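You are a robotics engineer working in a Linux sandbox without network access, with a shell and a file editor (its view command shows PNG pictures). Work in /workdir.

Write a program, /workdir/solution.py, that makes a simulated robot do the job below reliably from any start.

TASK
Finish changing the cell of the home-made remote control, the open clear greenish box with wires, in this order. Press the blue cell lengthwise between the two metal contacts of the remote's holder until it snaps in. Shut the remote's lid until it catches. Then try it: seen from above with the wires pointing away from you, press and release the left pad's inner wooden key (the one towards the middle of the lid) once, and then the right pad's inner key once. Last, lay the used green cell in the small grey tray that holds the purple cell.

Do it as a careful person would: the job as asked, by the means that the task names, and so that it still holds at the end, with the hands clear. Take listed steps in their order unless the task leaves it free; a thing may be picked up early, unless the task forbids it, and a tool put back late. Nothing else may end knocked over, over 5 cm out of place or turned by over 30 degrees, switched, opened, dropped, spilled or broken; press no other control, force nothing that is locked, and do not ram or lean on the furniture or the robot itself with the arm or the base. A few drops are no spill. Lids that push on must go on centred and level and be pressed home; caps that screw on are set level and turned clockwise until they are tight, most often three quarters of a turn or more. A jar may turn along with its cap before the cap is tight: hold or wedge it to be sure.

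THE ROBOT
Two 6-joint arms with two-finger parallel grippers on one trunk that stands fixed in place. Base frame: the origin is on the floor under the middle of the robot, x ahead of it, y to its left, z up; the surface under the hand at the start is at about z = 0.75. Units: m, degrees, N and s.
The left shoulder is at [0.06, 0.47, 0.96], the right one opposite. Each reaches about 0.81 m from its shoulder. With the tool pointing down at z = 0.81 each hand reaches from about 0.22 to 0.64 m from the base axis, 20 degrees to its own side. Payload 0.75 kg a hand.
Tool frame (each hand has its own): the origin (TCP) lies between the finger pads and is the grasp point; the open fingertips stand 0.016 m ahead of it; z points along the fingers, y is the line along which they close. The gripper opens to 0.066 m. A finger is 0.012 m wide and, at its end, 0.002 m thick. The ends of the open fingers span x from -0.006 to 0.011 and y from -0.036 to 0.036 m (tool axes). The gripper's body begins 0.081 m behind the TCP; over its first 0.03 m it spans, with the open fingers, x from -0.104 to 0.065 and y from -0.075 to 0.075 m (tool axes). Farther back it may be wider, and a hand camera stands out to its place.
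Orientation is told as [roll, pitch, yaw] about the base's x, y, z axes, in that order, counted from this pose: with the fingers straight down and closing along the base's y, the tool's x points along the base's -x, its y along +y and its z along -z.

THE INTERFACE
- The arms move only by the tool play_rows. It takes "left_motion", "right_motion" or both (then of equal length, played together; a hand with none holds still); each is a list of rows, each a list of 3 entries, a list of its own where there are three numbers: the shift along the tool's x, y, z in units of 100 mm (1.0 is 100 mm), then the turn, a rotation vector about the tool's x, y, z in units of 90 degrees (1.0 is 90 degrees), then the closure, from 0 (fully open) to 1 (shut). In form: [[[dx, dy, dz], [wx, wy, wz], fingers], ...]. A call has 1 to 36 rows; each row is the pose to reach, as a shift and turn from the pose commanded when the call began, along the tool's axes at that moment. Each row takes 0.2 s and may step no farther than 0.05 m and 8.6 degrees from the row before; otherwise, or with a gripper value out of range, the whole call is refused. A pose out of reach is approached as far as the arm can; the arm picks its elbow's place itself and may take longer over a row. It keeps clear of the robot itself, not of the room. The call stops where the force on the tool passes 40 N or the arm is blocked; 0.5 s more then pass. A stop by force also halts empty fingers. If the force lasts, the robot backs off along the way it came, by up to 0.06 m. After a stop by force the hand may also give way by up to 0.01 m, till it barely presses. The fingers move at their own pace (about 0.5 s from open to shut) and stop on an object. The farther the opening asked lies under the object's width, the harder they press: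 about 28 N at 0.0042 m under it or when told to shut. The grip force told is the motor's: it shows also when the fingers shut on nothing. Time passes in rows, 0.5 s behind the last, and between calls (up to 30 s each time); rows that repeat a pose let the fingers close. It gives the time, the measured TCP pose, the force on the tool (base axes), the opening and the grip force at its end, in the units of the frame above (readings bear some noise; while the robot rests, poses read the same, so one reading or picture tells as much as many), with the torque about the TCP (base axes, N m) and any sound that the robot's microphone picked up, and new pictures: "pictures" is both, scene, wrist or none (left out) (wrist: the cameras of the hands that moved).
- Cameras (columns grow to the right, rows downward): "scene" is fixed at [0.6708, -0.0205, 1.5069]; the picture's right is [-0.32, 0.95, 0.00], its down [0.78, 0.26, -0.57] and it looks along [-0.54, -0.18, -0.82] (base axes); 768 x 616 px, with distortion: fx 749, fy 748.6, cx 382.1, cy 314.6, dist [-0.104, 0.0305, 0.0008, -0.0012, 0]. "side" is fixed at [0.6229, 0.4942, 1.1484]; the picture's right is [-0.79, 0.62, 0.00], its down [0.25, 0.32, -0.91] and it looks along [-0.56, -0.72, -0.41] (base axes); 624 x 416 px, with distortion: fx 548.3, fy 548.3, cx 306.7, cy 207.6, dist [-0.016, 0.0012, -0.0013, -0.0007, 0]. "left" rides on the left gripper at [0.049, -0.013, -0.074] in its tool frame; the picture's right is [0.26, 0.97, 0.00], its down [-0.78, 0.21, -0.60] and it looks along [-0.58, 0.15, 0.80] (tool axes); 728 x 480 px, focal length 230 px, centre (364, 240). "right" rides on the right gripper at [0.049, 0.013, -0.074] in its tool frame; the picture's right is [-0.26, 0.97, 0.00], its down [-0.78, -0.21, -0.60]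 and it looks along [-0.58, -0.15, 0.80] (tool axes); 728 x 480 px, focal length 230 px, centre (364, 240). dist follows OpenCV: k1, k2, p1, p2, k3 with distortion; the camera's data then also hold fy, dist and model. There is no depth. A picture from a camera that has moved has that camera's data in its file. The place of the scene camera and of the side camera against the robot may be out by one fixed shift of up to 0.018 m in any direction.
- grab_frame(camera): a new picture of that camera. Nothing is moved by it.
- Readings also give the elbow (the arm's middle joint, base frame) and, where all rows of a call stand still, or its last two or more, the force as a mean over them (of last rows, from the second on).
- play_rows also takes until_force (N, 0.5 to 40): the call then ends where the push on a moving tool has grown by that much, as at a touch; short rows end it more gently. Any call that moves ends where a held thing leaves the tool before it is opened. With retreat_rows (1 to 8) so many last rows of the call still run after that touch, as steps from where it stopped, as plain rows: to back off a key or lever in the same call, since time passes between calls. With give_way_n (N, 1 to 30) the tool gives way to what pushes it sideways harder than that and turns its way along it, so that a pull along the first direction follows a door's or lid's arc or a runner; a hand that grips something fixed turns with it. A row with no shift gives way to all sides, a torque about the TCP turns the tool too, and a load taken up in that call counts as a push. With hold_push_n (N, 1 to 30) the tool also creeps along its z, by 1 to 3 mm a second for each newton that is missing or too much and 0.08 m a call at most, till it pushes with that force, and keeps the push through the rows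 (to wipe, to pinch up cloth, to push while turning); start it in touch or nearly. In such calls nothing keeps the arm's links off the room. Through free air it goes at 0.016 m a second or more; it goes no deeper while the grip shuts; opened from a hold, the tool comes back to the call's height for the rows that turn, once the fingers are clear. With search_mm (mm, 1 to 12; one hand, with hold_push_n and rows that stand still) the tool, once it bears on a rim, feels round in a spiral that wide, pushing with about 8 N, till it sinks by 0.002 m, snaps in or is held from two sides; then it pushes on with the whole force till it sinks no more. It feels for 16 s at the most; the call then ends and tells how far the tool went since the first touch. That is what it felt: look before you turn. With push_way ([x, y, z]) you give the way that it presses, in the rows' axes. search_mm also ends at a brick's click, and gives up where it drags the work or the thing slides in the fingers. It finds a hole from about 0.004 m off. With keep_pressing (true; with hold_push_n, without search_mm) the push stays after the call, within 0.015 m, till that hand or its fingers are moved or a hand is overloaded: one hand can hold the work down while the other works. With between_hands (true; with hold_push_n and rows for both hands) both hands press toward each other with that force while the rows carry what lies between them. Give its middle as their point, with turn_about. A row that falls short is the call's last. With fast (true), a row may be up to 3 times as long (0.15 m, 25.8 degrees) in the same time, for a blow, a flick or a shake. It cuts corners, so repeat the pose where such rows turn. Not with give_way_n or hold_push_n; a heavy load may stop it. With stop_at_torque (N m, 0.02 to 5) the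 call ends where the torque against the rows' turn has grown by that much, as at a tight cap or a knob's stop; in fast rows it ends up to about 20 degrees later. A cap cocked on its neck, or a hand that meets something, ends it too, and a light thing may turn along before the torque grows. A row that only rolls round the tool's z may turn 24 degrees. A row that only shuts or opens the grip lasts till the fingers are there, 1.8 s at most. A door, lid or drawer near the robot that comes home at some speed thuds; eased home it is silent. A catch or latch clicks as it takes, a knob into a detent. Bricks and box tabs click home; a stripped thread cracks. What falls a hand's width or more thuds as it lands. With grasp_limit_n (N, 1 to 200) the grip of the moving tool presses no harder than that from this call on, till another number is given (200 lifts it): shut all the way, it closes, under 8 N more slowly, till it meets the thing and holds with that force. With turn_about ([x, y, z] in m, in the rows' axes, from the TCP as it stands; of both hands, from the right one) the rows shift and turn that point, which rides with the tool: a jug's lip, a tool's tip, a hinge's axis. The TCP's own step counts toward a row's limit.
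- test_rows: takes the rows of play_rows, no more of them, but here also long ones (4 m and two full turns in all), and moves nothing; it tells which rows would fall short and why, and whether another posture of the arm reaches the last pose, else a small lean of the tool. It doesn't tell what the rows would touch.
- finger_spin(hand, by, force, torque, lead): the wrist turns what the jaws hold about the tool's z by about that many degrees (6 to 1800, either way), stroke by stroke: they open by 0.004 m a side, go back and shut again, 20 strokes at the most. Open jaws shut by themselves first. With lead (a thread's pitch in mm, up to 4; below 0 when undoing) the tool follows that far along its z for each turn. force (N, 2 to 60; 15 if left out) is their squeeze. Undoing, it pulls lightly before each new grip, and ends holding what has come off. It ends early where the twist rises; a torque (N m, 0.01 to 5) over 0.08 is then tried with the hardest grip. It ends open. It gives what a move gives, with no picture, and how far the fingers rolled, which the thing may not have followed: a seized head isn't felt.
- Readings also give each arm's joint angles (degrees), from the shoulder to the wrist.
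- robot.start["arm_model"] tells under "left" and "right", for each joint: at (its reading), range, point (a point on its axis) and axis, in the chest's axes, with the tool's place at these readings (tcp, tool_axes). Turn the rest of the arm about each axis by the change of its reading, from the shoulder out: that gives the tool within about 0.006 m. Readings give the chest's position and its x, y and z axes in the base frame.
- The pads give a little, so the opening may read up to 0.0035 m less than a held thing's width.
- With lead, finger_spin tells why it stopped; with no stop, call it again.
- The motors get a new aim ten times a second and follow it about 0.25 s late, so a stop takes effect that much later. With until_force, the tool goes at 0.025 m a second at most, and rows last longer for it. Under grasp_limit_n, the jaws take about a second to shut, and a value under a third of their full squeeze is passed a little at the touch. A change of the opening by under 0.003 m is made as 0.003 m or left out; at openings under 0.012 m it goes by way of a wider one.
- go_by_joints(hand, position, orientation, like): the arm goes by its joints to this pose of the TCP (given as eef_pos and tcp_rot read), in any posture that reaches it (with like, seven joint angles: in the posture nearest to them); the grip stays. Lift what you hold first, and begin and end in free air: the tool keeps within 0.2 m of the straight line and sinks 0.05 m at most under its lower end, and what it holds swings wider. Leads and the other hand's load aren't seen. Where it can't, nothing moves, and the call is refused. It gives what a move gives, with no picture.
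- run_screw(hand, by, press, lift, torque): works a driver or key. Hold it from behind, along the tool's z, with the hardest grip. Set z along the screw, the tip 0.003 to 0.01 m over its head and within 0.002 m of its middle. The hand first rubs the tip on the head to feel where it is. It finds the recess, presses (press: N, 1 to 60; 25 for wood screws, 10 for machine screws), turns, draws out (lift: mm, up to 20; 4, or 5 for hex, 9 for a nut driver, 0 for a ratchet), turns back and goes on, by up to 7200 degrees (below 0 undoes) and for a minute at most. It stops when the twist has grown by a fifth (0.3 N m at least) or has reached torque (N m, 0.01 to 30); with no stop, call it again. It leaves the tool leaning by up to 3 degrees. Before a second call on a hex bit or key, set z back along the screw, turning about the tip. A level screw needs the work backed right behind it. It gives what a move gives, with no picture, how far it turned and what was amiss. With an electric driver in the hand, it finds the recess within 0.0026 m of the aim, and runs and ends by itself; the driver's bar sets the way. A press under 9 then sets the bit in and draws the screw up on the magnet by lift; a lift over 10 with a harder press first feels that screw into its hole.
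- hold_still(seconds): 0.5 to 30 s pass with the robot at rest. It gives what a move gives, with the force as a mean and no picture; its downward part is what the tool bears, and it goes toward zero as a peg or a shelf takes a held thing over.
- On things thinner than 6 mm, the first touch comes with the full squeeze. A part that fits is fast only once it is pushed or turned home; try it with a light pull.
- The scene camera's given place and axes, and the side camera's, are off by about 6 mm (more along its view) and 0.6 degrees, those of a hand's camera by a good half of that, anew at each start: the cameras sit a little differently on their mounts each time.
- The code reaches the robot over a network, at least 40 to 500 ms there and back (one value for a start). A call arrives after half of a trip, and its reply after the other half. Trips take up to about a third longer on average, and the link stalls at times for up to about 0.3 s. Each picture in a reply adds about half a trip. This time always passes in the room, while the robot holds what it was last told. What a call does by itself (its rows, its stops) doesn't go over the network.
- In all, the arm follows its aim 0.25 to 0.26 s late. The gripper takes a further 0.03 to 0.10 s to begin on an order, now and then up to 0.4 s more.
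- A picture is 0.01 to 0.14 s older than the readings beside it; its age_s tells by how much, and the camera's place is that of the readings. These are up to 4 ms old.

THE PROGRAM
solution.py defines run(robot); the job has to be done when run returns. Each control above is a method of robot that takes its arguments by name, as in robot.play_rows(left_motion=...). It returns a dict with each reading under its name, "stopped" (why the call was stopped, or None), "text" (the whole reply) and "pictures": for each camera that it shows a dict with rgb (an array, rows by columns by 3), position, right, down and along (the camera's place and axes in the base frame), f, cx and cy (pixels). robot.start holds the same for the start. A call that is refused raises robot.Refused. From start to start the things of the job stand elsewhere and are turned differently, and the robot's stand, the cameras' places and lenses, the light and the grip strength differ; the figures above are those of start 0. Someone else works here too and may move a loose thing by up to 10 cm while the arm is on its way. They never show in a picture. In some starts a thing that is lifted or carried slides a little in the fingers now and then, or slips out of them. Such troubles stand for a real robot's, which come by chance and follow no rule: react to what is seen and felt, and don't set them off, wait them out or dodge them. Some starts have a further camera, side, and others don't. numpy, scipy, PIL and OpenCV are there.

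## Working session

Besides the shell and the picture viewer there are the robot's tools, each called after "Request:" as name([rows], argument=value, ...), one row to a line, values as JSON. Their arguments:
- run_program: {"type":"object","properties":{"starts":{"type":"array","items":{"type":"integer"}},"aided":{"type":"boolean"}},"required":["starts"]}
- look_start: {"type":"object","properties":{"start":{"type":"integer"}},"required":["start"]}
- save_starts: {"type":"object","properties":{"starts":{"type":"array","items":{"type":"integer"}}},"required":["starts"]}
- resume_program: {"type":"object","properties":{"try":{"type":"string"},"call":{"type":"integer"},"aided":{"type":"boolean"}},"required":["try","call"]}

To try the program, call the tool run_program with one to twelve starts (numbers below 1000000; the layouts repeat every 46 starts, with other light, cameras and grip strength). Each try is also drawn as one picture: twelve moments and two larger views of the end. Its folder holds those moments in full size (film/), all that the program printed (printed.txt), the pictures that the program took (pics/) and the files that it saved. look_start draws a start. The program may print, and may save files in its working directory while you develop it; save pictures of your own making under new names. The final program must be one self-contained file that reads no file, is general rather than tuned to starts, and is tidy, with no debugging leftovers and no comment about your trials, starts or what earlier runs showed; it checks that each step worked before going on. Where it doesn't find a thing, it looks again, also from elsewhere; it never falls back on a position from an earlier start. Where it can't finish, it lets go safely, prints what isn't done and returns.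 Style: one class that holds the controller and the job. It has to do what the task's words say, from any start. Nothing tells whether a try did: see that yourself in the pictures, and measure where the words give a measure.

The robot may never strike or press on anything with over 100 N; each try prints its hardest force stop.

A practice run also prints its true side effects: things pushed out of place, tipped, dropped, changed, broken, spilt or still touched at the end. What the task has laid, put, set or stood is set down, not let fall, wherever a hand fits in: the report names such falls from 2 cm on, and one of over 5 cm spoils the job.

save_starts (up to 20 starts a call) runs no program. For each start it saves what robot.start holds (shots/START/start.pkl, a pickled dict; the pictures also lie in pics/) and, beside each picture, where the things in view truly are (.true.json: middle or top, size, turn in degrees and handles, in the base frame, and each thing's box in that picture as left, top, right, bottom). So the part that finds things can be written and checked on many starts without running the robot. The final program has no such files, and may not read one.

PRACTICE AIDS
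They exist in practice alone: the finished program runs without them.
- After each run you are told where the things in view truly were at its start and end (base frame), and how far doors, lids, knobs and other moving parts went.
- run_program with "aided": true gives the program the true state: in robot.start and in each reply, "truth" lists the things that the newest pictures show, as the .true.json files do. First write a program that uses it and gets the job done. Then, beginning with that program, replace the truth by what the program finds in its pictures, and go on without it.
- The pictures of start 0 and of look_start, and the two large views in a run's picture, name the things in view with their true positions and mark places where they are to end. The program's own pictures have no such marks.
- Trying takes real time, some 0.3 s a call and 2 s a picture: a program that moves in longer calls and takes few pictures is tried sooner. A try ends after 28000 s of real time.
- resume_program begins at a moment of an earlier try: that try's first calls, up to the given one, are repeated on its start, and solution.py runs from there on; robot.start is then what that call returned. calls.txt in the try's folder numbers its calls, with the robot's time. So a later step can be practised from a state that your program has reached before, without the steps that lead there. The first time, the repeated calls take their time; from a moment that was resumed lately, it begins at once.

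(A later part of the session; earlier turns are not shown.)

```bash
cd /workdir; cat src/35_align.py src/37_models.py src/38_models.py
```

```text
# ---------------------------------------------------------------- drawn models and their match with a picture

TABLE_COLOUR = (58, 58, 56)


def parts_of(boxes, wires):
    """The corners (m), widths (m) and colours of boxes and wires given in mm, from the bottom up."""
    parts = []
    for x0, x1, y0, y1, z0, z1, top, side in boxes:
        ring = [(x0, y0), (x1, y0), (x1, y1), (x0, y1)]
        parts.append((z1, [(x, y, z1) for x, y in ring], 0, top))
        for a, b in zip(ring, ring[1:] + ring[:1]) if side else ():
            parts.append((z0 + 0.01 * z1, [(*a, z0), (*b, z0), (*b, z1), (*a, z1)], 0, side))
    for width, colour, points in wires:
        points = np.array(points, float).reshape(-1, 3)
        for _ in range(2):
            a, b = points[:-1], points[1:]
            inner = np.stack([0.75 * a + 0.25 * b, 0.25 * a + 0.75 * b], 1).reshape(-1, 3)[1:-1]
            points = np.vstack([points[:1], inner, points[-1:]])
            parts.append(((a[2] + b[2] + width) / 2, [a, b, b, a], width, colour))
            if width > 1.9:
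                parts.append(((a[2] + b[2] - width) / 2, [a, b, b, a], width + 1, np.multiply(colour, 0.45)))
    _, corners, widths, colours = zip(*sorted(parts, key=lambda part: part[0]))
    return mm(*corners), mm(*widths), np.array(colours, float)


def rim_of(x0, x1, y0, y1, z, corner=4):
    """The points of a wire round a rectangle."""
    ring = np.array([(x1, y0), (x1, y1), (x0, y1), (x0, y0)], float)
    points = [point + corner * unit(other - point) for k, point in enumerate(ring) for other in (ring[k - 1], point, ring[k - 3])]
    return [(x, y, z) for x, y in [((x0 + x1) / 2, y0), *points, ((x0 + x1) / 2, y0)]]


def box_corners(x0, x1, y0, y1, z0, z1):
    return mm(*[(x, y, z) for x in (x0, x1) for y in (y0, y1) for z in (z0, z1)])


def model_of(hull, *layers):
    """A model to paint layer over layer, and to compare inside the outline of hull."""
    corners, widths, colours = (np.concatenate(column) for column in zip(*layers))
    return SimpleNamespace(hull=hull, corners=corners, widths=widths, paints=np.c_[colours, corners[..., 2].mean(1)].tolist())


def draw(view, model, place, window, fine=3):
    """Colours, heights and mask of the model at place (camera frame) in a window of the picture."""
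    def spots(points):
        return np.clip(((project(view, points) - window.origin) * window.scale + 0.5) * fine - 0.5, -2e4, 2e4)

    corners = carry(place, model.corners)
    along = corners[:, 1] - corners[:, 0]
    across = unit(np.cross(along, corners[:, 0])) * model.widths[:, None] / 2
    along = unit(along) * model.widths[:, None] / 8
    corners += across[:, None] * [[1], [1], [-1], [-1]] + along[:, None] * [[-1], [1], [1], [-1]]
    canvas = np.empty((window.size[1] * fine, window.size[0] * fine, 4), np.float32)
    canvas[:] = (*TABLE_COLOUR, 0)
    for quad, paint in zip(np.rint(spots(corners) * 16).astype(np.int32), model.paints):
        cv2.fillConvexPoly(canvas, quad, paint, 8, 4)
    canvas = cv2.resize(canvas, window.size, interpolation=cv2.INTER_AREA)
    mask = np.zeros(canvas.shape[:2], np.float32)
    cv2.fillConvexPoly(mask, cv2.convexHull(np.rint(spots(carry(place, model.hull)) / fine).astype(np.int32)), 1)
    return canvas[..., :3], canvas[..., 3], mask


def features(rgb):
    """Brightness and two colour contrasts, all but free of the light's strength."""
    total = rgb.sum(-1) + 60
    red, green, blue = np.moveaxis(rgb, -1, 0)
    return np.stack([0.5 * np.log(total), 4 * (red - green) / total, 2 * (red + green - 2 * blue) / total], -1).astype(np.float32)


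def detail(image, mask, sigma=0.9):
    """The band of detail of an image inside a mask."""
    fine, coarse = (blur(image * mask[..., None], s) / (blur(mask, s)[..., None] + 1e-3) for s in (sigma, 4 * sigma))
    return fine - coarse


def window_of(view, model, place, grain):
    """The part of the picture round the model, resampled to about grain metres a pixel."""
    hull = carry(place, model.hull)
    if hull[:, 2].min() < 0.02:
        return None
    scale = min(1.0, hull[:, 2].mean() / view.focal[0] / grain)
    pixels = project(view, hull)
    origin = np.maximum(pixels.min(0) - 6 / scale, 0).round()
    size = tuple(int(n) for n in (np.minimum(pixels.max(0) + 6 / scale, view.rgb.shape[1::-1]) - origin) * scale)
    if min(size) < 12:
        return None
    warp = np.array([[1 / scale, 0, origin[0]], [0, 1 / scale, origin[1]]])
    rgb, free = (cv2.warpAffine(image, warp, size, flags=cv2.INTER_LINEAR | cv2.WARP_INVERSE_MAP)
                 for image in (view.rgb if scale > 0.9 else blur(view.rgb, 0.45 / scale), view.free))
    return SimpleNamespace(origin=origin, size=size, scale=scale, rgb=rgb, free=(free > 0.99).astype(np.float32))


def align(view, model, guess, spread, grains=(0.002, 0.001, 0.0005), start=None, steps=6):
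    """Moves the model from guess till its drawing matches the picture; gives its pose and the correlation.

    spread tells how far the guess may be off, along and about the model's axes.
    """
    expected = inv(view.pose) @ guess
    place = expected if start is None else inv(view.pose) @ start
    stiffness = 1 / np.asarray(spread) ** 2
    score = 0.0
    for grain in grains:
        window = window_of(view, model, place, grain)
        if window is None:
            return guess, 0.0
        real = features(window.rgb)
        rays = rays_of(view, np.stack(np.meshgrid(*map(np.arange, window.size)), -1) / window.scale + window.origin)
        for _ in range(steps):
            rgb, height, mask = draw(view, model, place, window)
            mask *= window.free
            use = mask > 0
            if use.sum() < 100:
                return guess, 0.0
            made, seen = detail(features(blur(rgb, 0.6)), mask), detail(real, mask)[use]
            made *= np.sqrt((seen ** 2).sum(0) / ((made[use] ** 2).sum(0) + 1e-9)).clip(0.4, 1.5)
            gx, gy = (np.gradient(made, axis=axis)[use] for axis in (1, 0))
            made, ray = made[use], rays[use]
            depth = (cv2.dilate(height, np.ones((3, 3)))[use] + place[:3, 2] @ place[:3, 3]) / (ray @ place[:3, 2])
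            slope = np.stack([gx, gy, -gx * ray[:, :1] - gy * ray[:, 1:2]], -1) @ place[:3, :3]
            slope *= (view.focal[0] * window.scale / depth)[:, None, None]
            jacobian = np.concatenate([slope, np.cross(carry(inv(place), ray * depth[:, None])[:, None], slope)], -1)
            miss = ((made - seen) ** 2).sum(1)
            weight = cv2.erode(mask, np.ones((3, 3)))[use] / (1 + miss / (4 * np.median(miss) + 1e-9)) / (12 * miss.mean() + 1e-9)
            weighted = (jacobian * weight[:, None, None]).reshape(-1, 6).T
            offset = inv(place) @ expected
            step = np.linalg.solve(weighted @ jacobian.reshape(-1, 6) + np.diag(stiffness),
                                   weighted @ (made - seen).ravel() + stiffness * np.r_[offset[:3, 3], rotvec(offset)])
            place = place @ rigid(1.3 * step[:3], 1.3 * step[3:])
            score = float((made * seen).sum() / (norm(made) * norm(seen) + 1e-9))
            if max(norm(step[:3]), 0.04 * norm(step[3:])) < grain / 25:
                break
    return view.pose @ place, score


def flattened(view, level, grain):
    """A level grid over the work area, with the picture's colour at each point and whether it is in sight."""
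    grid = np.stack(np.meshgrid(*(np.arange(*span, grain) for span in WORK_AREA), level, indexing='ij'), -1)[:, :, 0]
    points = carry(inv(view.pose), grid)
    pixels = project(view, points)
    free = (sample(view.free, pixels) > 0.99) & (points[..., 2] > 0.4 * norm(points, axis=-1))
    rgb = cv2.remap(blur(view.rgb, 1.0), pixels.astype(np.float32), None, cv2.INTER_LINEAR, borderMode=cv2.BORDER_REPLICATE)
    return grid, rgb, free.astype(np.float32)


def bare_table(view, level):
    """Points of the work area, whether each is in sight, and whether it shows anything but the bare table."""
    grid, rgb, free = flattened(view, level, 0.003)
    ground = cv2.medianBlur(rgb.astype(np.uint8), 41).astype(np.float32)
    contrast = features(rgb) - features(ground)
    taken = (contrast[..., 0] > 0.12) | (norm(contrast[..., 1:], axis=-1) > 0.15) | (ground.mean(2) > 1.8 * np.median(ground))
    return grid.reshape(-1, 3), free.ravel() > 0, taken.ravel()


def candidates(view, model, count=5, grain=0.003):
    """Likely poses of a model that lies on the table: its top view is turned and laid over the flattened picture."""
    grid, rgb, free = flattened(view, TABLE + 0.008, grain)
    flat = detail(features(rgb), free) * free[..., None]
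    half = int(norm(model.hull[:, :2], axis=1).max() / grain)
    above = SimpleNamespace(focal=np.full(2, 1 / grain), centre=np.full(2, half), dist=None)
    window = SimpleNamespace(origin=0, scale=1, size=(2 * half + 1,) * 2)
    best, yaws = np.zeros(free.shape, np.float32), np.zeros(free.shape)
    for yaw in np.radians(np.arange(0, 360, 8)):
        rgb, _, mask = draw(above, model, inv(frame((0, 0, 1.008), (0, 0, -1), (0, 1, 0))) @ rigid(turn=(0, 0, yaw)), window)
        top = detail(features(rgb), mask) * mask[..., None]
        match = sum(cv2.filter2D(flat[..., k], -1, top[..., k], borderType=cv2.BORDER_CONSTANT) for k in range(3)) / norm(top)
        energy = cv2.filter2D((flat ** 2).sum(-1), -1, mask, borderType=cv2.BORDER_CONSTANT)
        match /= np.sqrt(np.maximum(energy, 0) + 0.1 * norm(top) ** 2)
        yaws[match > best] = yaw
        best = np.maximum(best, match)
    peaks = np.argwhere((best == cv2.dilate(best, np.ones((7, 7)))) & (best > 0.1))
    peaks = sorted(peaks, key=lambda peak: -best[tuple(peak)])[:count]
    return [rigid((*grid[i, j, :2], TABLE), (0, 0, yaws[i, j])) for i, j in peaks]


def search(view, model, guesses, rated):
    """The model's best pose anywhere in the picture; rated(pose, correlation) gives the pose with its score."""
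    spread = [0.02] * 3 + [0.1] * 3
    rough = [rated(*align(view, model, guess, spread, (0.004, 0.002))) for guess in [*guesses, *candidates(view, model)]]
    found = [rated(*align(view, model, pose, spread, (0.002, 0.001))) for pose, _ in sorted(rough, key=lambda one: -one[1])[:2]]
    return max(found, key=lambda one: one[1], default=(None, 0.0))


# ---------------------------------------------------------------- the remote and the tray (mm)
# The remote's x axis points to the right and its y axis towards the wires; z counts from its underside.
# A box is (x0, x1, y0, y1, z0, z1, top colour, side colour), a wire is (width, colour, points).

FLOOR, WALL, RIM, SWITCH = (143, 154, 158), (82, 87, 70), (157, 163, 138), (49, 50, 55)
SWITCH_SIDE, PLUNGER, WOOD, WOOD_SIDE = (36, 30, 24), (214, 67, 48), (191, 175, 127), (63, 55, 33)
FOIL, FOIL_SIDE, RED, TEAL = (187, 187, 196), (67, 62, 51), (176, 84, 74), (41, 84, 111)
VIOLET, DARK, KNUCKLE, RIM_SHADE = (86, 59, 97), (56, 60, 64), (179, 183, 163), (116, 122, 94)

BOX_PARTS = parts_of([
    (-50.1, 48.4, -37.5, 33.3, 0, 0.6, WALL, None), (-47.6, 46.2, -35.4, 31, 0, 1, FLOOR, None),
    (-49.2, -47.8, -36.7, 32.7, 2, 14, RIM_SHADE, WALL), (46, 47.6, -36.6, 32.6, 2, 14, RIM_SHADE, WALL),
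    (-49.1, 47.5, -36.7, -35.5, 2, 14, RIM_SHADE, WALL), (-49, 47.5, 31.4, 33.4, 2, 14, RIM_SHADE, WALL),
    (-41.1, -28.7, -10.6, -4.8, 2, 11.6, SWITCH, SWITCH_SIDE), (-21.4, -15.7, -3.9, 8.5, 2, 10.9, SWITCH, SWITCH_SIDE),
    (-47.3, -41.5, 3, 15.5, 2, 12, SWITCH, SWITCH_SIDE), (-35.9, -23.2, 15.6, 21.9, 2, 11.8, SWITCH, SWITCH_SIDE),
    (25.4, 38.1, -10, -4.6, 2, 11.5, SWITCH, SWITCH_SIDE), (19.3, 25.4, 2.7, 15.3, 2, 11.8, SWITCH, SWITCH_SIDE),
    (40.2, 46, -2.7, 9.8, 2, 11.3, SWITCH, SWITCH_SIDE), (31.3, 44.3, 17.1, 23.1, 2, 10.3, SWITCH, SWITCH_SIDE),
    (-30.6, 31.4, -14.5, -12.3, 2, 10, WOOD, WOOD_SIDE), (-30.5, 31.3, -32, -29.7, 2, 10.3, WOOD, WOOD_SIDE),
    (-32.4, -32, -28.7, -13.3, 2, 10.4, WOOD, WOOD_SIDE), (-31.4, -25.5, -29.9, -15.1, 2, 12, FOIL, FOIL_SIDE),
    (25.8, 32.1, -28.9, -13.8, 2, 11.8, FOIL, FOIL_SIDE), (-29.1, -14.8, -38.7, -37.1, 0, 13.5, KNUCKLE, None),
    (-9.9, -5.8, -39.7, -37.2, 0, 13.2, KNUCKLE, None), (1.1, 5.3, -39.7, -37.1, 0, 13.2, KNUCKLE, None),
    (13.1, 27.2, -38.7, -37.1, 0, 13.5, KNUCKLE, None), (-40.6, -30.3, 4.3, 13.5, 0, 4, DARK, None),
    (30.6, 39.6, 2.1, 14.9, 0, 5.4, DARK, None), (-2.3, 7.2, 33.4, 36.3, 0, 11.3, KNUCKLE, None),
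    (33, 35.7, -8.9, -5.6, 0, 13.5, PLUNGER, None), (41.9, 45.2, 4.7, 7.2, 0, 12.6, PLUNGER, None),
    (20.7, 24.2, 5.1, 7.9, 0, 12.8, PLUNGER, None), (34.1, 36.8, 18.8, 22.1, 0, 12.7, PLUNGER, None),
    (-33.9, -31, -9.4, -5.9, 0, 13.2, PLUNGER, None), (-20.3, -16.9, 3.5, 6.4, 0, 12.9, PLUNGER, None),
    (-46.7, -43.5, 5.2, 8.1, 0, 12.9, PLUNGER, None), (-33.3, -30.7, 17.8, 21, 0, 12.7, PLUNGER, None),
], [
    (1.9, TEAL, [(-32.3, -25.5, 6.2), (-38.3, -29.1, 9.5), (-44.8, -26.8, 11.8), (-44.4, -19.9, 14.8), (-34.3, -14.1, 16.1),
     (-20.4, -10, 16), (-16, 0, 15.6), (-11.3, 5, 15.9), (6.6, 9, 14.7), (19.8, 10.3, 13.5)]),
    (1.8, RED, [(-28.9, 3.6, 5.8), (-21.3, -6.2, 11.3), (-5.9, -10.3, 13.8), (7.5, -6.8, 12.8), (19.5, -4.8, 13.2), (26.5, -7.6,
     11.8)]),
    (2.3, DARK, [(-0.7, 33, 8.1), (-1.5, 20.6, 6.9), (-8.7, 13.5, 4.4), (-30.6, 13.1, 4.8)]),
    (0.8, RED, [(-0.6, 33.2, 9.6), (-2.3, 21.4, 7.9), (-9.1, 13.4, 7.8), (-23.5, 13, 9.2)]),
    (1.1, VIOLET, [(-2.2, 33.9, 9), (-3.2, 21.7, 8.5), (-8.7, 13.8, 11.4), (-23.6, 13.3, 10.5)]),
    (2.7, DARK, [(3.4, 33, 8.3), (2.5, 17.6, 7.6), (9.4, 12, 8.1), (22.4, 11.5, 11.2), (34.5, 8.6, 11.6)]),
    (1.3, RED, [(3.1, 32.7, 9.6), (1.8, 17.7, 9.3), (9, 11.8, 9.3), (21.9, 11.2, 13.9), (34.3, 8.3, 14.3)]),
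    (1.3, VIOLET, [(1.1, 33.4, 11), (0.3, 17.5, 9.4), (8.6, 10.6, 10.1)]),
    (1.3, VIOLET, [(20.6, 9.4, 15.2), (35.2, 7.5, 13.8)]),
    (2, RED, [(-35, 19.9, 14.1), (-34.3, 9.9, 14.3), (-34.6, 1.2, 14.6), (-37.8, -4.3, 14.6)]),
    (1.4, RED, [(-32.2, 16.9, 12.4), (-31.7, 7.7, 14.5), (-36.8, 7.8, 13.2)]),
    (2, RED, [(31.8, -6.5, 13.5), (36.9, 0.2, 15.5), (35.5, 8.2, 16.3), (33, 15.9, 13.2)]),
    (1.5, RED, [(32.8, 15.8, 13.8), (27.9, 18.6, 13.4), (16.9, 17.4, 11.3), (11.4, 18.2, 6.6)]),
    (1.6, RED, [(12.3, 12.3, 12.4), (19.1, 14.8, 14.3), (20.9, 24.5, 14.4), (27.3, 30.4, 11.2)]),
    (0.9, VIOLET, [(10.5, 19.5, 4.8), (15.8, 21.5, 7), (31.5, 19.8, 10.7)]),
    (1.9, VIOLET, [(-40.2, 21.1, 5.3), (-46, 23.2, 9.1), (-45.5, 29, 13.3), (-37.8, 30.3, 12.4), (-34.8, 24.7, 8.4)]),
    (0.2, DARK, [(10.5, 7.3, 4.3), (21.1, -1.1, 3.4), (33.4, 1.9, 3.4)]),
    (1.7, RED, [(36.5, 14.1, 10.5), (40.3, 7.3, 13.8), (37.5, 4.1, 12.8)]),
    (0.4, RIM, rim_of(-49.4, 47.9, -36.9, 32.6, 13.9)),
    (1.2, RIM, rim_of(-48.2, 46.7, -35.7, 31.4, 13.8)),
])
KEY, LID_EDGE, LID_HAZE, BLUE = (210, 176, 124), (160, 162, 140), (94, 94, 72), (35, 96, 190)
KEYS = ((-24, -13.4, -4.2, 14), (17.4, 27, -2.1, 15), (-40.7, -23.3, 13.8, 24.7), (26.8, 43.7, 15.4, 25.2),
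        (-40.8, -23.9, -12.8, -2.7), (26.1, 42.1, -12.2, -2.8), (-52.1, -41.5, -1, 14.4), (43.1, 52.6, -2.6, 14.4))
LID_PARTS = parts_of([(*key, 24, 24.6, KEY, None) for key in KEYS], [
    (0.7, LID_EDGE, rim_of(-49.2, 47.3, -37.1, 32.9, 19.3)), (0.6, LID_EDGE, rim_of(-45.9, 47.3, -33.7, 29.8, 19.9)),
    *[(0.7, LID_EDGE, [(x, -35, 20), (x, 31.5, 20)]) for x in (-16.2, -13.4, 16.3)]])
CELL_PARTS = parts_of([], [(11.6, BLUE, [(-23.9, -22.3, 10.4), (22.7, -22.3, 10.4)])])

TRAY_RIM, TRAY_WALL, TRAY_FLOOR = (153, 163, 166), (76, 81, 85), (116, 125, 126)
PURPLE, PRINT, PURPLE_AT = (140, 92, 195), (199, 181, 220), mm(0, 24.5, 11.2)
TRAY = model_of(
    box_corners(-46, 46, -41, 41, 0, 14),
    parts_of([(-41.7, 41.7, -37.8, 37.8, 0, 2.6, TRAY_WALL, None), (-38, 38, -26.8, 26.8, 0, 2.9, TRAY_FLOOR, None)],
             [*[(2.7, TRAY_RIM, [(-37.2, y, 7.7), (37.2, y, 7.7)]) for y in (-11.3, 11.3)],
              (12.8, PURPLE, [(-22.8, 24.5, 11.2), (21.7, 24.5, 11.2)])]),
    parts_of([], [(2.5, TRAY_RIM, rim_of(-40.5, 40.5, -35.6, 35.6, 13, 9.3)),
                  *[(1.9, PRINT, [(-14.6, y, 15.5), (15.4, y, 15.5)]) for y in (22.7, 28)]]))

HINGE, SEAT, CATCH = mm(0, -37.7, 14), mm(0.2, -22.2, 9), mm(2, 26, 20)
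INNER_KEYS = {'left': mm(-17.7, 5, 24.5), 'right': mm(21.2, 6.5, 24.5)}
LID_OPEN, LID_AJAR, LID_DEPTH, LID_THICKNESS = np.radians(121), 1.0, 0.0707, 0.006
RAIL_TOP, LAID_HEIGHT, DIP = 0.0108, 0.0152, np.radians(9.5)

# The ridges that no lead may cross, the point from which a lead is drawn away, how far inside its crossings it is
# pinched (as a share of their distance), and the fingers' height and widest gap for that.
CLEARINGS = {
    'remote': SimpleNamespace(
        ridges=[mm((x, y, 14), (to_x, to_y, 14)) for x, y, to_x, to_y in (
            (-48.7, -34, -48.7, 30), (-46, 32, -8, 32), (10, 32, 45, 32), (47.3, 30, 47.3, -34))],
        source=mm(0, -15, 14), inward=0.3, height=0.0155, gap=0.062),
    'tray': SimpleNamespace(
        ridges=[mm((-27, y, 8), (27, y, 8)) for y in (-11.3, 11.3)], source=mm(0, 0, 8), inward=0, height=0.01, gap=0.025)}

# Where a cell is brought: its places, the heights above them at which the hand looks again, how far it keeps from the
# lid while it is high, how near it has to come, how low the fingers may go, and how far they open.
BERTHS = {
    'remote': SimpleNamespace(
        places=[rigid(SEAT + mm(0, 0, 11))], lifts=mm(22, 12, 5, 0), lead=mm(0, 20, 0),
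        tolerance=mm(2, 1.6, 1.4), floor=0.012, gap=0.019),
    'tray': SimpleNamespace(
        places=[rigid(mm(0, -0.5, 12), (0, 0, yaw)) for yaw in (0, np.pi)], lifts=mm(28, 14, 0), lead=0,
        tolerance=mm(5, 2.5, 3), floor=0, gap=0.019)}


def on_holder(cell):
    """Whether a cell (remote's frame) can be pressed home; with one end on top of a contact it would wedge."""
    return cell[0, 0] > 0.96 and abs(cell[2, 0]) < 0.15 and all(np.abs(cell[:3, 3] - SEAT) < mm(5, 4, 13))


def leads_over(view, place, ridges):
    """Points where a lead lies across these pale ridges of a thing; it shows as a dark or coloured gap in them."""
    gaps, lines = [], [np.linspace(a, b, int(norm(b - a) / 0.0005)) for a, b in ridges]
    for points in lines:
        across = np.outer(mm(-0.8, -0.4, 0, 0.4, 0.8), np.cross((0, 0, 1), unit(points[-1] - points[0])))
        pixels = project(view, carry(inv(view.pose) @ place, points[:, None] + across))
        pale = uniform_filter1d(sample(view.rgb[..., :2].min(2), pixels).max(1), 5)
        gaps.append(np.c_[points, pale][sample(view.free, pixels).min(1) > 0.99])
    gaps = np.vstack(gaps)
    return gaps[gaps[:, 3] < 0.52 * np.median(gaps[:, 3]), :3]


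def lid_pose(angle):
    """Takes points of the shut lid to where they are when it is open by angle."""
    return turned(np.eye(4), (angle, 0, 0), HINGE)


def lid_point(angle, radius, out):
    """A point between the two pads, so far from the hinge and so far out from the lid's underside."""
    return carry(lid_pose(angle), HINGE + (CATCH[0], radius, out))


def remote_model(lid):
    """The remote with its lid open by this angle; once that is nearly shut, the cell is in its holder."""
    hull, layers = box_corners(-51, 49.5, -40, 35, 0, 14), [BOX_PARTS]
    if lid < LID_AJAR:
        hull = np.vstack([hull, carry(lid_pose(lid), box_corners(-53, 53, -6, 28, 26, 27))])
        layers = [(*BOX_PARTS[:2], 0.6 * BOX_PARTS[2] + 0.4 * np.array(LID_HAZE)), CELL_PARTS]
    return model_of(hull, *layers, (carry(lid_pose(lid), LID_PARTS[0]), *LID_PARTS[1:]))
```

```bash
cd /workdir; cat src/40_arm.py src/50_plan.py
```

```text
# ---------------------------------------------------------------- arms

HANDS = ('left', 'right')
DOWN = np.diag([-1.0, 1.0, -1.0])
WRIST_TO_TOOL = np.array([[0, 0, 1.0], [0, 1, 0], [-1, 0, 0]])
FULL_STRETCH, MOST_STRETCH, PRESS_STRETCH, EASY_STRETCH = 0.983, 0.971, 0.961, 0.948
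STRETCH_STEP, MOST_ROLL = 0.0022, 2.95
STIFFNESS = np.array([250.0, 246.0, 700.0, 115.0, 115.0, 115.0])
SHOULDER, INWARD = np.eye(6)[1], np.array([0, -0.5, 1, 0, -0.5, 0])


def tool_pose(position, angles):
    pose = rigid(position)
    pose[:3, :3] = Rotation.from_euler('xyz', angles, degrees=True).as_matrix() @ DOWN
    return pose


def wrist_of(arm, pose):
    return pose[:3, 3] - arm.hand * pose[:3, 2] - arm.shoulder


def stretch(arm, pose):
    return norm(wrist_of(arm, pose)) / (arm.upper + arm.fore)


def joints_of(arm, pose):
    """Waist, shoulder, elbow and the three wrist angles for a tool pose."""
    x, y, z = wrist_of(arm, pose)
    bend = np.arccos(np.clip((x * x + y * y + z * z - arm.upper ** 2 - arm.fore ** 2) / (2 * arm.upper * arm.fore), -1, 1))
    waist = np.arctan2(y, x)
    pitch = np.arctan2(-z, np.hypot(x, y)) - np.arctan2(arm.fore * np.sin(bend), arm.upper + arm.fore * np.cos(bend))
    w = (rigid(turn=(0, 0, waist)) @ rigid(turn=(0, pitch + bend, 0)))[:3, :3].T @ pose[:3, :3] @ WRIST_TO_TOOL.T
    return np.array([waist, pitch, bend, np.arctan2(w[1, 0], -w[2, 0]), np.arccos(w[0, 0]), np.arctan2(w[0, 1], w[0, 2])])


def pose_of(arm, q):
    pose = rigid(arm.shoulder, (0, 0, q[0])) @ rigid(turn=(0, q[1], 0)) @ rigid((arm.upper, 0, 0), (0, q[2], 0))
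    pose = pose @ rigid((arm.fore, 0, 0), (q[3], 0, 0)) @ rigid(turn=(0, q[4], 0)) @ rigid((arm.hand, 0, 0), (q[5], 0, 0))
    pose[:3, :3] = pose[:3, :3] @ WRIST_TO_TOOL
    return pose


def give_of(arm, q, force):
    """How far the joints must be commanded past q for the fingertips to push with this force."""
    tip = carry(pose_of(arm, q), TIP)
    jacobian = np.array([carry(pose_of(arm, q + 1e-5 * step), TIP) - tip for step in np.eye(6)]) / 1e-5
    return jacobian @ force / STIFFNESS


def leaned(arm, pose, most=MOST_STRETCH, least=0.0, about=TIP):
    """The pose, leaned about a point of the tool till the arm's stretch lies between least and most."""
    about = carry(pose, about)
    for _ in range(14):
        excess = stretch(arm, pose) - np.clip(stretch(arm, pose), least, most)
        if abs(excess) < 1e-6:
            break
        pose = turned(pose, np.clip(3 * excess, -0.08, 0.08) * unit(np.cross(pose[:3, 2], wrist_of(arm, pose))), about)
    return pose


def reachable(arm, pose, most=EASY_STRETCH):
    """The pose, leaned and rolled back as far as the arm needs."""
    pose = leaned(arm, pose, most)
    roll = joints_of(arm, pose)[5]
    return pose @ rigid(turn=(0, 0, np.clip(roll, -MOST_ROLL, MOST_ROLL) - roll))


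def tip_at(point, across, along=(0, 0, -1)):
    """The tool pose with its fingertips at point, pointing along, and with its camera on the side across."""
    return frame(point, along, across) @ rigid(-TIP)


def way_between(arm, start, goal, pace):
    """Poses along the straight way, with the wrist's roll kept inside its range."""
    roll = joints_of(arm, start)[5], joints_of(arm, goal)[5]
    count = int(max(norm(goal[:3, 3] - start[:3, 3]) / pace, abs(roll[1] - roll[0]) / 0.11,
                    norm(rotvec(inv(start) @ goal)) / 0.11)) + 1
    most = max(MOST_STRETCH, stretch(arm, start), stretch(arm, goal)) + 1e-6
    poses = []
    for share in np.arange(1, count + 1) / count:
        between = start + share * (goal - start)
        pose = leaned(arm, frame(between[:3, 3], between[:3, 2], (-1, 0, 0)), most)
        poses.append(pose @ rigid(turn=(0, 0, roll[0] + share * (roll[1] - roll[0]) - joints_of(arm, pose)[5])))
    return poses


def way_through(arm, start, goals, pace):
    poses = [start]
    for goal in goals:
        poses += way_between(arm, poses[-1], goal, pace)
    return poses[1:]


def joint_way(arm, start, end, pace):
    """Poses on the way from one set of joint angles to another."""
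    count = int(max(norm(pose_of(arm, end)[:3, 3] - pose_of(arm, start)[:3, 3]) / pace, np.abs(end - start).max() / 0.1)) + 1
    return [pose_of(arm, start + share * (end - start)) for share in np.arange(1, count + 1) / count]


def fine_way(arm, start, goal, span, pace, slack=0.002):
    """A short way that ends with the shoulder going down and the elbow opening, since the hand lands surely only then.

    For that the tool leans a little, if the stretch is near span already. A rise of the shoulder up to slack is left out.
    """
    onward = min(stretch(arm, start) + STRETCH_STEP, FULL_STRETCH)
    span = onward if abs(span - onward) < 0.012 else span
    start, end = joints_of(arm, start), joints_of(arm, leaned(arm, goal, span, span))
    if end[1] > start[1] - slack:
        return joint_way(arm, start, np.where(SHOULDER, np.maximum(start, end), end), pace)
    above = end - 0.014 * SHOULDER + 0.012 * INWARD
    return joint_way(arm, start, above, pace) + joint_way(arm, above, end, pace / 2)


def lag_of(arm):
    """How far the joints trail their command; what exceeds the elbow's friction is only noise in the command's reach."""
    lag = joints_of(arm, arm.at) - joints_of(arm, arm.aim)
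    return lag + (np.clip(lag[2], *arm.lag[:, 2]) - lag[2]) * INWARD


def aims_for(arm, poses):
    """Joint commands that take the tool through the poses, each joint led by the lag that it shows in its direction.

    Also gives how far each joint has gone since it last turned back.
    """
    q, lag = joints_of(arm, arm.at), lag_of(arm)
    travel, aims = np.zeros(6), []
    for pose in poses:
        step = joints_of(arm, pose) - q
        wanted = np.where(np.abs(step) > 6e-4, np.where(step > 0, *arm.lag), lag)
        if abs(wanted[1] - lag[1]) > 0.015:
            aims.append(q - wanted)
        travel = np.where(travel * step > 0, travel + step, step)
        q, lag = q + step, wanted
        aims.append(q - lag)
    return aims, travel


# ---------------------------------------------------------------- room for the hand, and ways to hold a cell

def lattice(xs, ys, zs):
    return np.stack(np.meshgrid(xs, ys, zs), -1).reshape(-1, 3) / 1000


OPEN_GAP, PICK_GAP, LOOSE_GAP, PRESS_GAP = 0.066, 0.023, 0.0159, 0.006
HOVER, CARRY_HEIGHT, GRIP_DEPTH = 0.105, 0.038, 0.0048
GRIPPER = [ConvexHull(corners).equations for corners in (
    *(mm(*hull) for hull in FINGER_HULLS), box_corners(-104, 65, -15, 64, -140, -81), box_corners(25, 75, -15, 27, -95, -55))]
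CARRIED = ConvexHull(box_corners(-30, 40, -15, 1, 4, 20)).equations
PLATFORM = lattice([200], np.arange(-400, 401, 12), [800, 830])
BOX_POINTS = np.vstack([lattice(np.linspace(-49, 48, 14), [-3, 9, 21, 33], [15]), lattice([-49, 48], [-37, -29, -21, -12], [14])])
LID_POINTS = np.vstack([lattice(np.linspace(-49, 48, 14), np.linspace(-30, 33, 9), [14, 20]),
                        *(lattice(key[:2], key[2:], [26]) for key in KEYS)])
GRIPS = [rigid((offset, 0, 0), (0, pitch, 0)) @ tip_at((0, 0, -GRIP_DEPTH), (side, 0, 0))
         for side in (1, -1) for offset in mm(0, -10, 10) for pitch in np.radians(range(-28, 29, 4))]
ROLLS = np.radians(range(-30, 31, 5))


def clearance(pose, gap, obstacles, hulls=GRIPPER):
    """About the least distance between the hand and the points."""
    points = (obstacles - pose[:3, 3]) @ pose[:3, :3]
    points[:, 1] = np.abs(points[:, 1]) - gap / 2
    return min((points @ hull[:, :3].T + hull[:, 3]).max(1).min() for hull in hulls)


def strain(arm, pose):
    """Nothing for a pose well within the arm's range, and about one where it nears the end of its length or roll."""
    return (max(0, stretch(arm, pose) - 0.95) / 0.014) ** 2 + (max(0, abs(joints_of(arm, pose)[5]) - 2.6) / 0.15) ** 2


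def holding(place, grip, roll):
    """The tool's pose for a grip on a cell at place, with the hand rolled about the cell."""
    return place @ rigid(turn=(roll, 0, 0)) @ grip


def easiest_roll(arm, place, grip, gap, obstacles):
    """How awkward a grip on a cell at place is at its best, and the roll for that."""
    best = (np.inf, 0.0)
    for roll in sorted(ROLLS, key=abs):
        pose = holding(place, grip, roll)
        cost = (roll / 0.3) ** 2 + (grip[0, 2] / 0.4) ** 2 + (carry(grip, TIP)[0] / 0.02) ** 2
        cost += strain(arm, pose) if cost < best[0] else 0
        cost += (max(0, 0.009 - clearance(pose, gap, obstacles)) / 0.005) ** 2 if cost < best[0] else 0
        best = min(best, (cost, roll))
    return best


def fingertips(pose, gap):
    return carry(pose, np.vstack([finger_points(FINGER_HULLS[0][:4], gap, side) for side in (1, -1)]))


def detours(start, end, centre):
    """Ways from start to end, all as complex numbers, that keep at a distance from centre."""
    start, end = start - centre, end - centre
    turn = np.angle(end / start)
    for sweep in (turn, turn - np.sign(turn) * 2 * np.pi):
        for radius in (0.1, 0.13):
            first, last = (np.arccos(min(1, radius / abs(point))) for point in (start, end))
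            angles = np.arange(max(first, 0.45), abs(sweep) - last, 0.45)
            arc = np.minimum(radius, abs(start) * (1 + 0.6 * angles)) * np.exp(1j * (np.angle(start) + np.sign(sweep) * angles))
            yield centre + np.r_[start, arc, end]


def route(arm, goal, gap, obstacles, lid):
    """Goals that lead to goal clear of the obstacles: straight, round the point lid or, last of all, over it."""
    straight = way_between(arm, arm.at, goal, 0.003)
    ways = [[]] + [[rigid((0, 0, lift)) @ straight[int(share * len(straight))] for share in (0.1, 0.9)] for lift in (0.04, 0.09)]
    for spots in detours(*(complex(*point[:2]) for point in (arm.at[:3, 3], goal[:3, 3], lid))):
        lengths = np.cumsum(np.abs(np.diff(spots)))
        poses = [straight[int(length / (lengths[-1] + 1e-6) * len(straight))] for length in lengths[:-1]]
        ways.append([rigid((spot.real - pose[0, 3], spot.imag - pose[1, 3], 0)) @ pose for spot, pose in zip(spots[1:], poses)])

    def cost(goals):
        poses = np.array(way_through(arm, arm.at, goals, 0.012))
        room = np.array([clearance(pose, gap, obstacles, GRIPPER + [CARRIED] * bool(arm.held)) for pose in poses])
        climb = poses[:, 2, 3].max() - max(arm.at[2, 3], goal[2, 3])
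        tight = (np.maximum(0, 0.022 - room) / 0.01) ** 2 + (np.maximum(0, 0.004 - room) / 0.002) ** 2
        lean = norm(poses[:, :2, 2], axis=1).max()
        return tight.sum() + 0.06 * len(poses) + (lean / 0.35) ** 4 + climb * (400 if arm.held else 40)

    return min(([leaned(arm, pose) for pose in way] + [goal] for way in ways), key=cost)
```

```bash
cd /workdir; sed -n 1,360p src/60_job.py
```

```text
# ---------------------------------------------------------------- the controller and the job

NAMES = {'remote': 'the remote', 'tray': 'the tray', 'blue': 'the blue cell', 'green': 'the green cell'}
OUTLOOKS = ((0.36, 0.13, 0), (0.5, 0.14, 0), (0.42, 0.2, 150), (0.34, 0.03, -80))
TRIES = 6


class CellChange:
    """Changes the remote's cell. A step that meets a setback raises RuntimeError and is begun anew."""

    def __init__(self, robot):
        self.robot = robot
        self.arms = []
        start = robot.start
        for name in HANDS:
            model = start['arm_model'][name]
            shoulder, elbow, wrist, tcp = (np.array(model['point'] + [model['tcp']]) + start['chest position'])[[1, 3, 5, 7]]
            mount = inv(view_of(start['pictures'][name]).pose) @ tool_pose(start[name + '_eef_pos'], start[name + '_tcp_rot'])
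            self.arms.append(SimpleNamespace(
                name=name, side=np.sign(shoulder[1]), shoulder=shoulder, upper=norm(elbow - shoulder), fore=norm(wrist - elbow),
                hand=norm(tcp - wrist), closure=0.0, told_mount=mount, mount=mount, parked=False, held=None,
                lag=np.radians([[-0.15, 0.4, 0.1, -0.3, -0.2, -0.1], [0.15, 2.8, 0.8, 0.3, 0.2, 0.1]])))
        self.outlooks = [(camera, None) for camera in ('scene', 'side') if camera in start['pictures']]
        self.outlooks += [(arm, tool_pose((x, y * arm.side, 0.97), (0, 0, yaw * arm.side)))
                          for x, y, yaw in OUTLOOKS for arm in self.arms]
        self.next_outlook = {name: cycle(self.outlooks) for name in NAMES}
        self.places, self.rests = {}, {}
        self.lid, self.loaded, self.heard = LID_OPEN, False, ''
        self.read(start)

    # ------------------------------------------------------------ moving

    def read(self, reply):
        for arm in self.arms:
            arm.at = tool_pose(reply[arm.name + '_eef_pos'], reply[arm.name + '_tcp_rot'])
            arm.opening, arm.joints = reply[arm.name + '_opening'], list(reply[arm.name + '_joint angles'])
        self.heard += reply.get('heard') or ''
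        return reply

    def take_over(self, arm):
        """Makes the commanded pose, from which rows are counted, a known one."""
        arm.aim = arm.at
        angles = Rotation.from_matrix(arm.at[:3, :3] @ DOWN).as_euler('xyz', degrees=True)
        self.read(self.robot.go_by_joints(hand=arm.name, position=arm.at[:3, 3].tolist(), orientation=angles.tolist(),
                                          like=arm.joints))

    def play(self, arm, aims, gap=None):
        """Commands these poses one after the other, with the fingers gap apart; gives why that was stopped, if it was."""
        if gap is not None:
            arm.closure = float(np.clip(1 - gap / OPEN_GAP, 0, 1))
        aims, arm.parked = list(aims), False
        while aims:
            rows, last, back = [], arm.aim, inv(arm.aim)
            while aims and len(rows) < 36 and norm(rotvec(back @ last)) < 2.8:
                step = inv(last) @ aims[0]
                parts = np.ceil(max(norm(step[:3, 3]) / 0.045, norm(rotvec(step)) / 0.14))
                last = aims.pop(0) if parts <= 1 else last @ rigid(step[:3, 3] / parts, rotvec(step) / parts)
                row = back @ last
                rows.append([(row[:3, 3] * 10).tolist(), (rotvec(row) * 2 / np.pi).tolist(), arm.closure])
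            arm.aim = last
            reply = self.read(self.robot.play_rows(**{arm.name + '_motion': rows}, pictures='none'))
            if reply['stopped'] or any('out of reach' in key for key in reply):
                self.take_over(arm)
            if reply['stopped'] and (arm.held or 'left the tool' not in reply['stopped']):
                return reply['stopped']
        return None

    def move(self, arm, *goals, pace=0.03, gap=None):
        self.follow(arm, way_through(arm, arm.at, goals, pace), gap)

    def follow(self, arm, poses, gap=None, second_try=False):
        """Takes the tool through the poses and learns from where it lands how far its joints lag.

        Near full stretch the joints' friction alone can read as the limit force, so there a stopped move is taken up once more.
        """
        aims, travel = aims_for(arm, poses)
        stopped = self.play(arm, [pose_of(arm, q) for q in aims + aims[-1:]], gap)
        if stopped and 'force' in stopped and stretch(arm, arm.at) > 0.9 and not second_try:
            reached = np.argmin([norm(joints_of(arm, pose) - joints_of(arm, arm.at)) for pose in poses])
            return self.follow(arm, way_between(arm, arm.at, poses[reached], 0.005) + poses[reached + 1:], gap, True)
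        if stopped:
            raise RuntimeError(f'the {arm.name} arm was stopped ({stopped})')
        ways = (travel < 0).astype(int), np.arange(6)
        miss = joints_of(arm, arm.at) - joints_of(arm, arm.aim) - arm.lag[ways]
        arm.lag[ways] += 0.5 * np.clip(miss - miss[2] * INWARD, -0.01, 0.01) * (np.abs(travel) > 0.01)

    def set_gap(self, arm, gap):
        self.play(arm, [arm.aim] * 3, gap)

    def rise(self, arm, height):
        """Draws the hand back along its fingers till their tips are this high over the table."""
        missing = TABLE + height - carry(arm.at, TIP)[2]
        if missing > 0.006:
            goal = arm.at @ rigid((0, 0, missing / arm.at[2, 2]))
            self.move(arm, leaned(arm, goal, max(EASY_STRETCH, stretch(arm, arm.at) - 0.4 * missing)), pace=0.012)

    def park(self, arm):
        if not arm.parked:
            self.rise(arm, HOVER)
            self.move(arm, tool_pose((0.3, 0.42 * arm.side, 1.0), (0, 0, 0)), pace=0.04, gap=OPEN_GAP)
            arm.parked = True

    def travel(self, arm, goal, gap=None):
        """Goes to a pose clear of the remote's lid, with the other arm out of the way; a held cell is watched on the way."""
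        for other in self.arms:
            if other is not arm:
                self.park(other)
        self.rise(arm, CARRY_HEIGHT if arm.held else min(HOVER, carry(goal, TIP)[2] - TABLE))
        goals = route(arm, goal, max(gap or 0, arm.opening), self.obstacles(), self.lid_middle())
        if not arm.held:
            return self.move(arm, *goals, gap=gap)
        poses = way_through(arm, arm.at, goals, 0.018)
        for first in range(0, len(poses), 6):
            if first:
                self.look(arm)
            self.move(arm, *poses[first:first + 6], pace=0.02)

    def lid_middle(self):
        return carry(self.places.get('remote', np.eye(4)), lid_point(self.lid, 0.04, 0))

    def obstacles(self):
        if 'remote' not in self.places:
            return PLATFORM
        return np.vstack([PLATFORM, carry(self.places['remote'], np.vstack([BOX_POINTS, carry(lid_pose(self.lid), LID_POINTS)]))])

    def approach(self, arm, name, goal, lifts, tolerance, gap=None):
        """Closes in on a thing by stages and looks again at each; goal(lift) is the tool's pose by its latest place.

        The tolerance is along the tool's axes.
        """
        stage = 0
        for _ in range(len(lifts) + 7):
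            span = stretch(arm, goal(0))
            if stage == 0:
                span -= len(lifts) * STRETCH_STEP
                self.travel(arm, leaned(arm, goal(lifts[0]), span, span), gap)
            else:
                self.follow(arm, fine_way(arm, arm.at, goal(lifts[stage]), span, 0.008))
            self.track(arm, name)
            miss = carry(inv(arm.at) @ goal(lifts[stage]), TIP) - TIP
            if norm(miss) > 0.01 + lifts[stage] / 4:
                stage = 0
            elif stage + 1 < len(lifts):
                stage += 1
            elif all(np.abs(miss) < tolerance):
                return
            else:
                tolerance = 1.4 * tolerance
        raise RuntimeError(f'the hand did not settle at {NAMES[name]}')

    def push(self, arm, contact, force):
        """Goes on to the pose contact, presses the remote with a force and comes back in one call; gives what was heard."""
        down = fine_way(arm, arm.at, contact, stretch(arm, arm.at), 0.004)
        bottom = joints_of(arm, down[-1])
        back = joint_way(arm, bottom, joints_of(arm, arm.at) - 0.02 * SHOULDER, 0.008)
        aims, turn = aims_for(arm, down + back)[0], len(aims_for(arm, down)[0])
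        give = give_of(arm, bottom, -force * self.places['remote'][:3, 2])
        aims[turn:turn] = [aims[turn - 1] + share * give for share in (0.25, 0.5, 0.75, 1, 1, 1, 0.5)]
        earlier = len(self.heard)
        if self.play(arm, [pose_of(arm, q) for q in aims + aims[-1:]]):
            self.move(arm, back[-1], pace=0.008)
        return self.heard[earlier:]

    # ------------------------------------------------------------ looking

    def grab(self, camera):
        return view_of(self.robot.grab_frame(camera=camera)['pictures'][camera])

    def look(self, arm):
        """A picture of the hand's camera; it also tells how a held cell lies in the fingers now."""
        view = arm.view = self.grab(arm.name)
        arm.at = view.tool = view.pose @ arm.told_mount
        view.pose = view.tool @ inv(arm.mount)
        mask_fingers(view, arm.mount, arm.opening)
        if arm.held:
            self.check_grip(arm, view)
            mask_out(view, cell_outline(view, arm.mount @ arm.held.cell)[0])
        return view

    def calibrate(self, arm):
        """Finds how the camera sits on the hand by looking at the fingers against a wall."""
        gaps = (OPEN_GAP, 0.03)
        for pitch, yaw in ((-55, 0), (-65, 35), (-45, -25)):
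            self.move(arm, tool_pose((0.45, 0.3 * arm.side, 1.05), (0, pitch, yaw * arm.side)), pace=0.04)
            views = []
            for gap in gaps:
                self.set_gap(arm, gap)
                views.append(self.grab(arm.name))
            mount, share = fit_mount(views, gaps, arm.told_mount)
            if share > 0.75:
                arm.mount = mount
                return

    def find(self, view, name):
        """Seeks a thing in a picture, first where it was; notes its place and tells whether it was found."""
        known = self.places.get(name)
        place = self.find_cell(view, name, known) if name in HUES else self.find_model(view, name, known)
        if place is not None:
            self.places[name] = place
        return place is not None

    def find_cell(self, view, colour, known):
        if known is None:
            return next(iter(cells_in(view, colour)), None)
        level = level_cell(known[:3, 3], known[:3, 0] * (1, 1, 0))
        place, share, visible = fit_cell([view], colour, level, (0.004, 0.004, 0.007, 0.06, 0.1))
        if share < 0.75 or visible < 0.3:
            others = [other for other in cells_in(view, colour) if norm(other[:3, 3] - known[:3, 3]) < 0.15]
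            if others:
                place = others[0]
            elif share < 0.3 or visible < 0.3 or not has_colour(view, place, colour):
                return None
        return level_cell(place[:3, 3], place[:3, 0] * np.sign(place[:3, 0] @ known[:3, 0]))

    def find_model(self, view, name, known):
        def rated(place, score):
            if name == 'tray':
                score += 0.17 if has_colour(view, place @ rigid(PURPLE_AT), 'purple') else -0.17
            return place, score * (abs(place[2, 3] - TABLE) < 0.06 and place[2, 2] > 0.7)

        model = TRAY if name == 'tray' else remote_model(self.lid)
        if name == 'remote' and self.lid > LID_AJAR:
            view = without_cell(view, 'blue')
        found = [] if known is None else [rated(*align(view, model, known, [0.006] * 3 + [0.03] * 3, (0.003, 0.0015, 0.0007)))]
        if not found or found[0][1] < 0.55:
            found.append(search(view, model, [place for place, _ in found], rated))
        scores = [score + 0.1 * (known is not None and index == 0) for index, (_, score) in enumerate(found)]
        return found[np.argmax(scores)][0] if max(scores) > 0.48 else None

    def track(self, arm, name):
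        if not self.find(self.look(arm), name):
            del self.places[name]
            raise RuntimeError(f'{NAMES[name]} is not where it was')
        return self.places[name]

    def survey(self, name):
        """Seeks a thing from one outlook after another, going on where the last search for it left off."""
        for camera, pose in islice(self.next_outlook[name], len(self.outlooks)):
            if pose is None:
                for arm in self.arms:
                    self.park(arm)
            else:
                self.travel(camera, reachable(camera, pose), OPEN_GAP)
            if self.find(self.grab(camera) if pose is None else self.look(camera), name):
                return
        raise RuntimeError(f'{NAMES[name]} was not found')

    def handiest(self, name, points, across=(1, 0, 0)):
        """The arm that works most easily at these points of a thing, and the side for its camera: across or opposite."""
        def cost(choice):
            arm, side = choice
            poses = [self.places[name] @ tip_at(point, side) for point in points]
            turn = norm(rotvec(inv(arm.at) @ poses[0]))
            return max(strain(arm, pose) + stretch(arm, pose) for pose in poses) + 0.1 * arm.parked + 0.03 * turn

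        return min(((arm, np.multiply(sign, across)) for arm in self.arms for sign in (1, -1)), key=cost)

    def hover(self, arm, name, across):
        """Looks at a thing from above, with the camera on the side across."""
        point = (*(self.places[name][:2, 3] + 0.015 * across[:2]), TABLE + HOVER)
        self.travel(arm, reachable(arm, tip_at(point, across)), OPEN_GAP)
        return self.track(arm, name)

    def inspect(self, name):
        """Finds a thing if its place is not known, and takes a close look at it, past the lid; gives the arm that looked."""
        if name not in self.places:
            self.survey(name)
        for _ in range(3):
            arm, side = self.handiest(name, [(0, 0, 0)])
            before = self.places[name]
            across = before[:3, :3] @ side
            if name == 'blue':
                away = (before[:3, 3] - self.lid_middle()) * (1, 1, 0)
                across = unit(away) if norm(away) < 0.11 else across
            if norm(self.hover(arm, name, across)[:3, 3] - before[:3, 3]) < 0.045:
                break
        self.next_outlook[name] = cycle(self.outlooks)
        return arm

    def find_plus_end(self, arm):
        """Lets the blue cell's x axis point to its plus end; looks from more sides while that is in doubt."""
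        across, lead = arm.at[:3, 0], groove_lead(arm.view, self.places['blue'])
        for turn in (0.9, -0.9, 2.0, -2.0):
            if abs(lead) < 0.1:
                place = self.hover(arm, 'blue', carry(rigid(turn=(0, 0, turn)), across))
                lead += groove_lead(arm.view, place)
        self.places['blue'] = self.places['blue'] @ rigid(turn=(0, 0, np.pi * (lead < 0)))

    # ------------------------------------------------------------ handling a cell

    def check_grip(self, arm, view):
        """Makes sure that the cell is still held well, and measures how it lies between the fingers."""
        held = arm.held
        if not 0.009 < arm.opening < 0.0145:
            self.give_up_cell(arm)
            raise RuntimeError(f'{NAMES[held.colour]} has left the fingers')
        cell, share, _ = fit_cell([view], held.colour, view.tool @ held.taken, (0.003, 0.0007, 0.0015, 0.06, 0.01))
        if share < 0.7:
            cell, share, _ = fit_cell([view], held.colour, view.tool @ held.cell, (0.008, 0.0007, 0.004, 0.2, 0.01),
                                      (16, 12, 8, 5, 3, 2))
            held.taken = inv(view.tool) @ cell if share > 0.7 else held.taken
        if share > 0.5:
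            held.cell = inv(view.tool) @ cell
        slide = inv(held.first) @ held.cell
        if held.firm and (share < 0.35 or abs(slide[2, 0]) > 0.2 or slide[2, 3] < -0.004):
            held.firm = False
            raise RuntimeError(f'{NAMES[held.colour]} has slid in the fingers')

    def give_up_cell(self, arm):
        place = arm.at @ arm.held.cell
        self.places[arm.held.colour], arm.held = level_cell(place[:3, 3], place[:3, 0]), None

    def awkwardness(self, places, gap, grips=GRIPS):
        """For each arm and each grip, how awkward it is on a cell at the best of these places."""
        obstacles = self.obstacles()
        return np.array([[min(easiest_roll(arm, place, grip, gap, obstacles)[0] for place in places) for grip in grips]
                         for arm in self.arms])

    def pick_gap(self, colour):
        """How far the fingers open for a cell: less where it lies in the remote."""
        inside = 'remote' in self.places and all(np.abs((inv(self.places['remote']) @ self.places[colour])[:2, 3]) < mm(50, 38))
        return BERTHS['remote'].gap if inside else PICK_GAP

    def pick(self, colour, costs):
        """Takes a cell with the arm and the grip that cost least; gives the arm."""
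        index, choice = np.unravel_index(costs.argmin(), costs.shape)
        arm, grip, planned = self.arms[index], GRIPS[choice], self.places[colour]
        gap = self.pick_gap(colour)
        roll = easiest_roll(arm, planned, grip, gap, self.obstacles())[1]

        def goal(lift):
            place = self.places[colour]
            if norm(place[:3, 3] - planned[:3, 3]) > 0.045 or place[:3, 0] @ planned[:3, 0] < 0.9:
                raise RuntimeError(f'{NAMES[colour]} has moved')
            return leaned(arm, holding(place, rigid((0, 0, lift + 0.002 * (gap < PICK_GAP))) @ grip, roll))

        self.approach(arm, colour, goal, (0.1, 0.05, 0.02, 0), mm(6, 3, 2.2), gap)
        cell = inv(arm.view.tool) @ self.places[colour]
        cell = level_cell(cell[:3, 3] * (1, 0, 1), cell[:3, 0] * (1, 0, 1), (0, 0, -1))
        self.set_gap(arm, 0)
        arm.held = SimpleNamespace(colour=colour, cell=cell, taken=cell, first=cell, firm=True)
        if gap == PICK_GAP:
            self.rests[colour] = self.places[colour]
        else:
            self.lift_from_remote(arm)
        self.rise(arm, CARRY_HEIGHT)
        self.look(arm)
        return arm

    def lift_from_remote(self, arm):
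        """Lifts the held cell a little; if the remote comes along, both are set down again."""
        start, level = arm.at, carry(self.places['remote'], SEAT)[2]
        self.move(arm, leaned(arm, start @ rigid((0, 0, -0.012)), stretch(arm, start)), pace=0.004)
        self.places['remote'] = rigid((0, 0, 0.005)) @ self.places['remote']
        if not self.find(self.look(arm), 'remote') or carry(self.places['remote'], SEAT)[2] > level + 0.006:
            self.move(arm, start, pace=0.004)
            self.let_go(arm, BERTHS['remote'].gap)
            raise RuntimeError('the cell sticks in the holder')

    def let_go(self, arm, gap):
```

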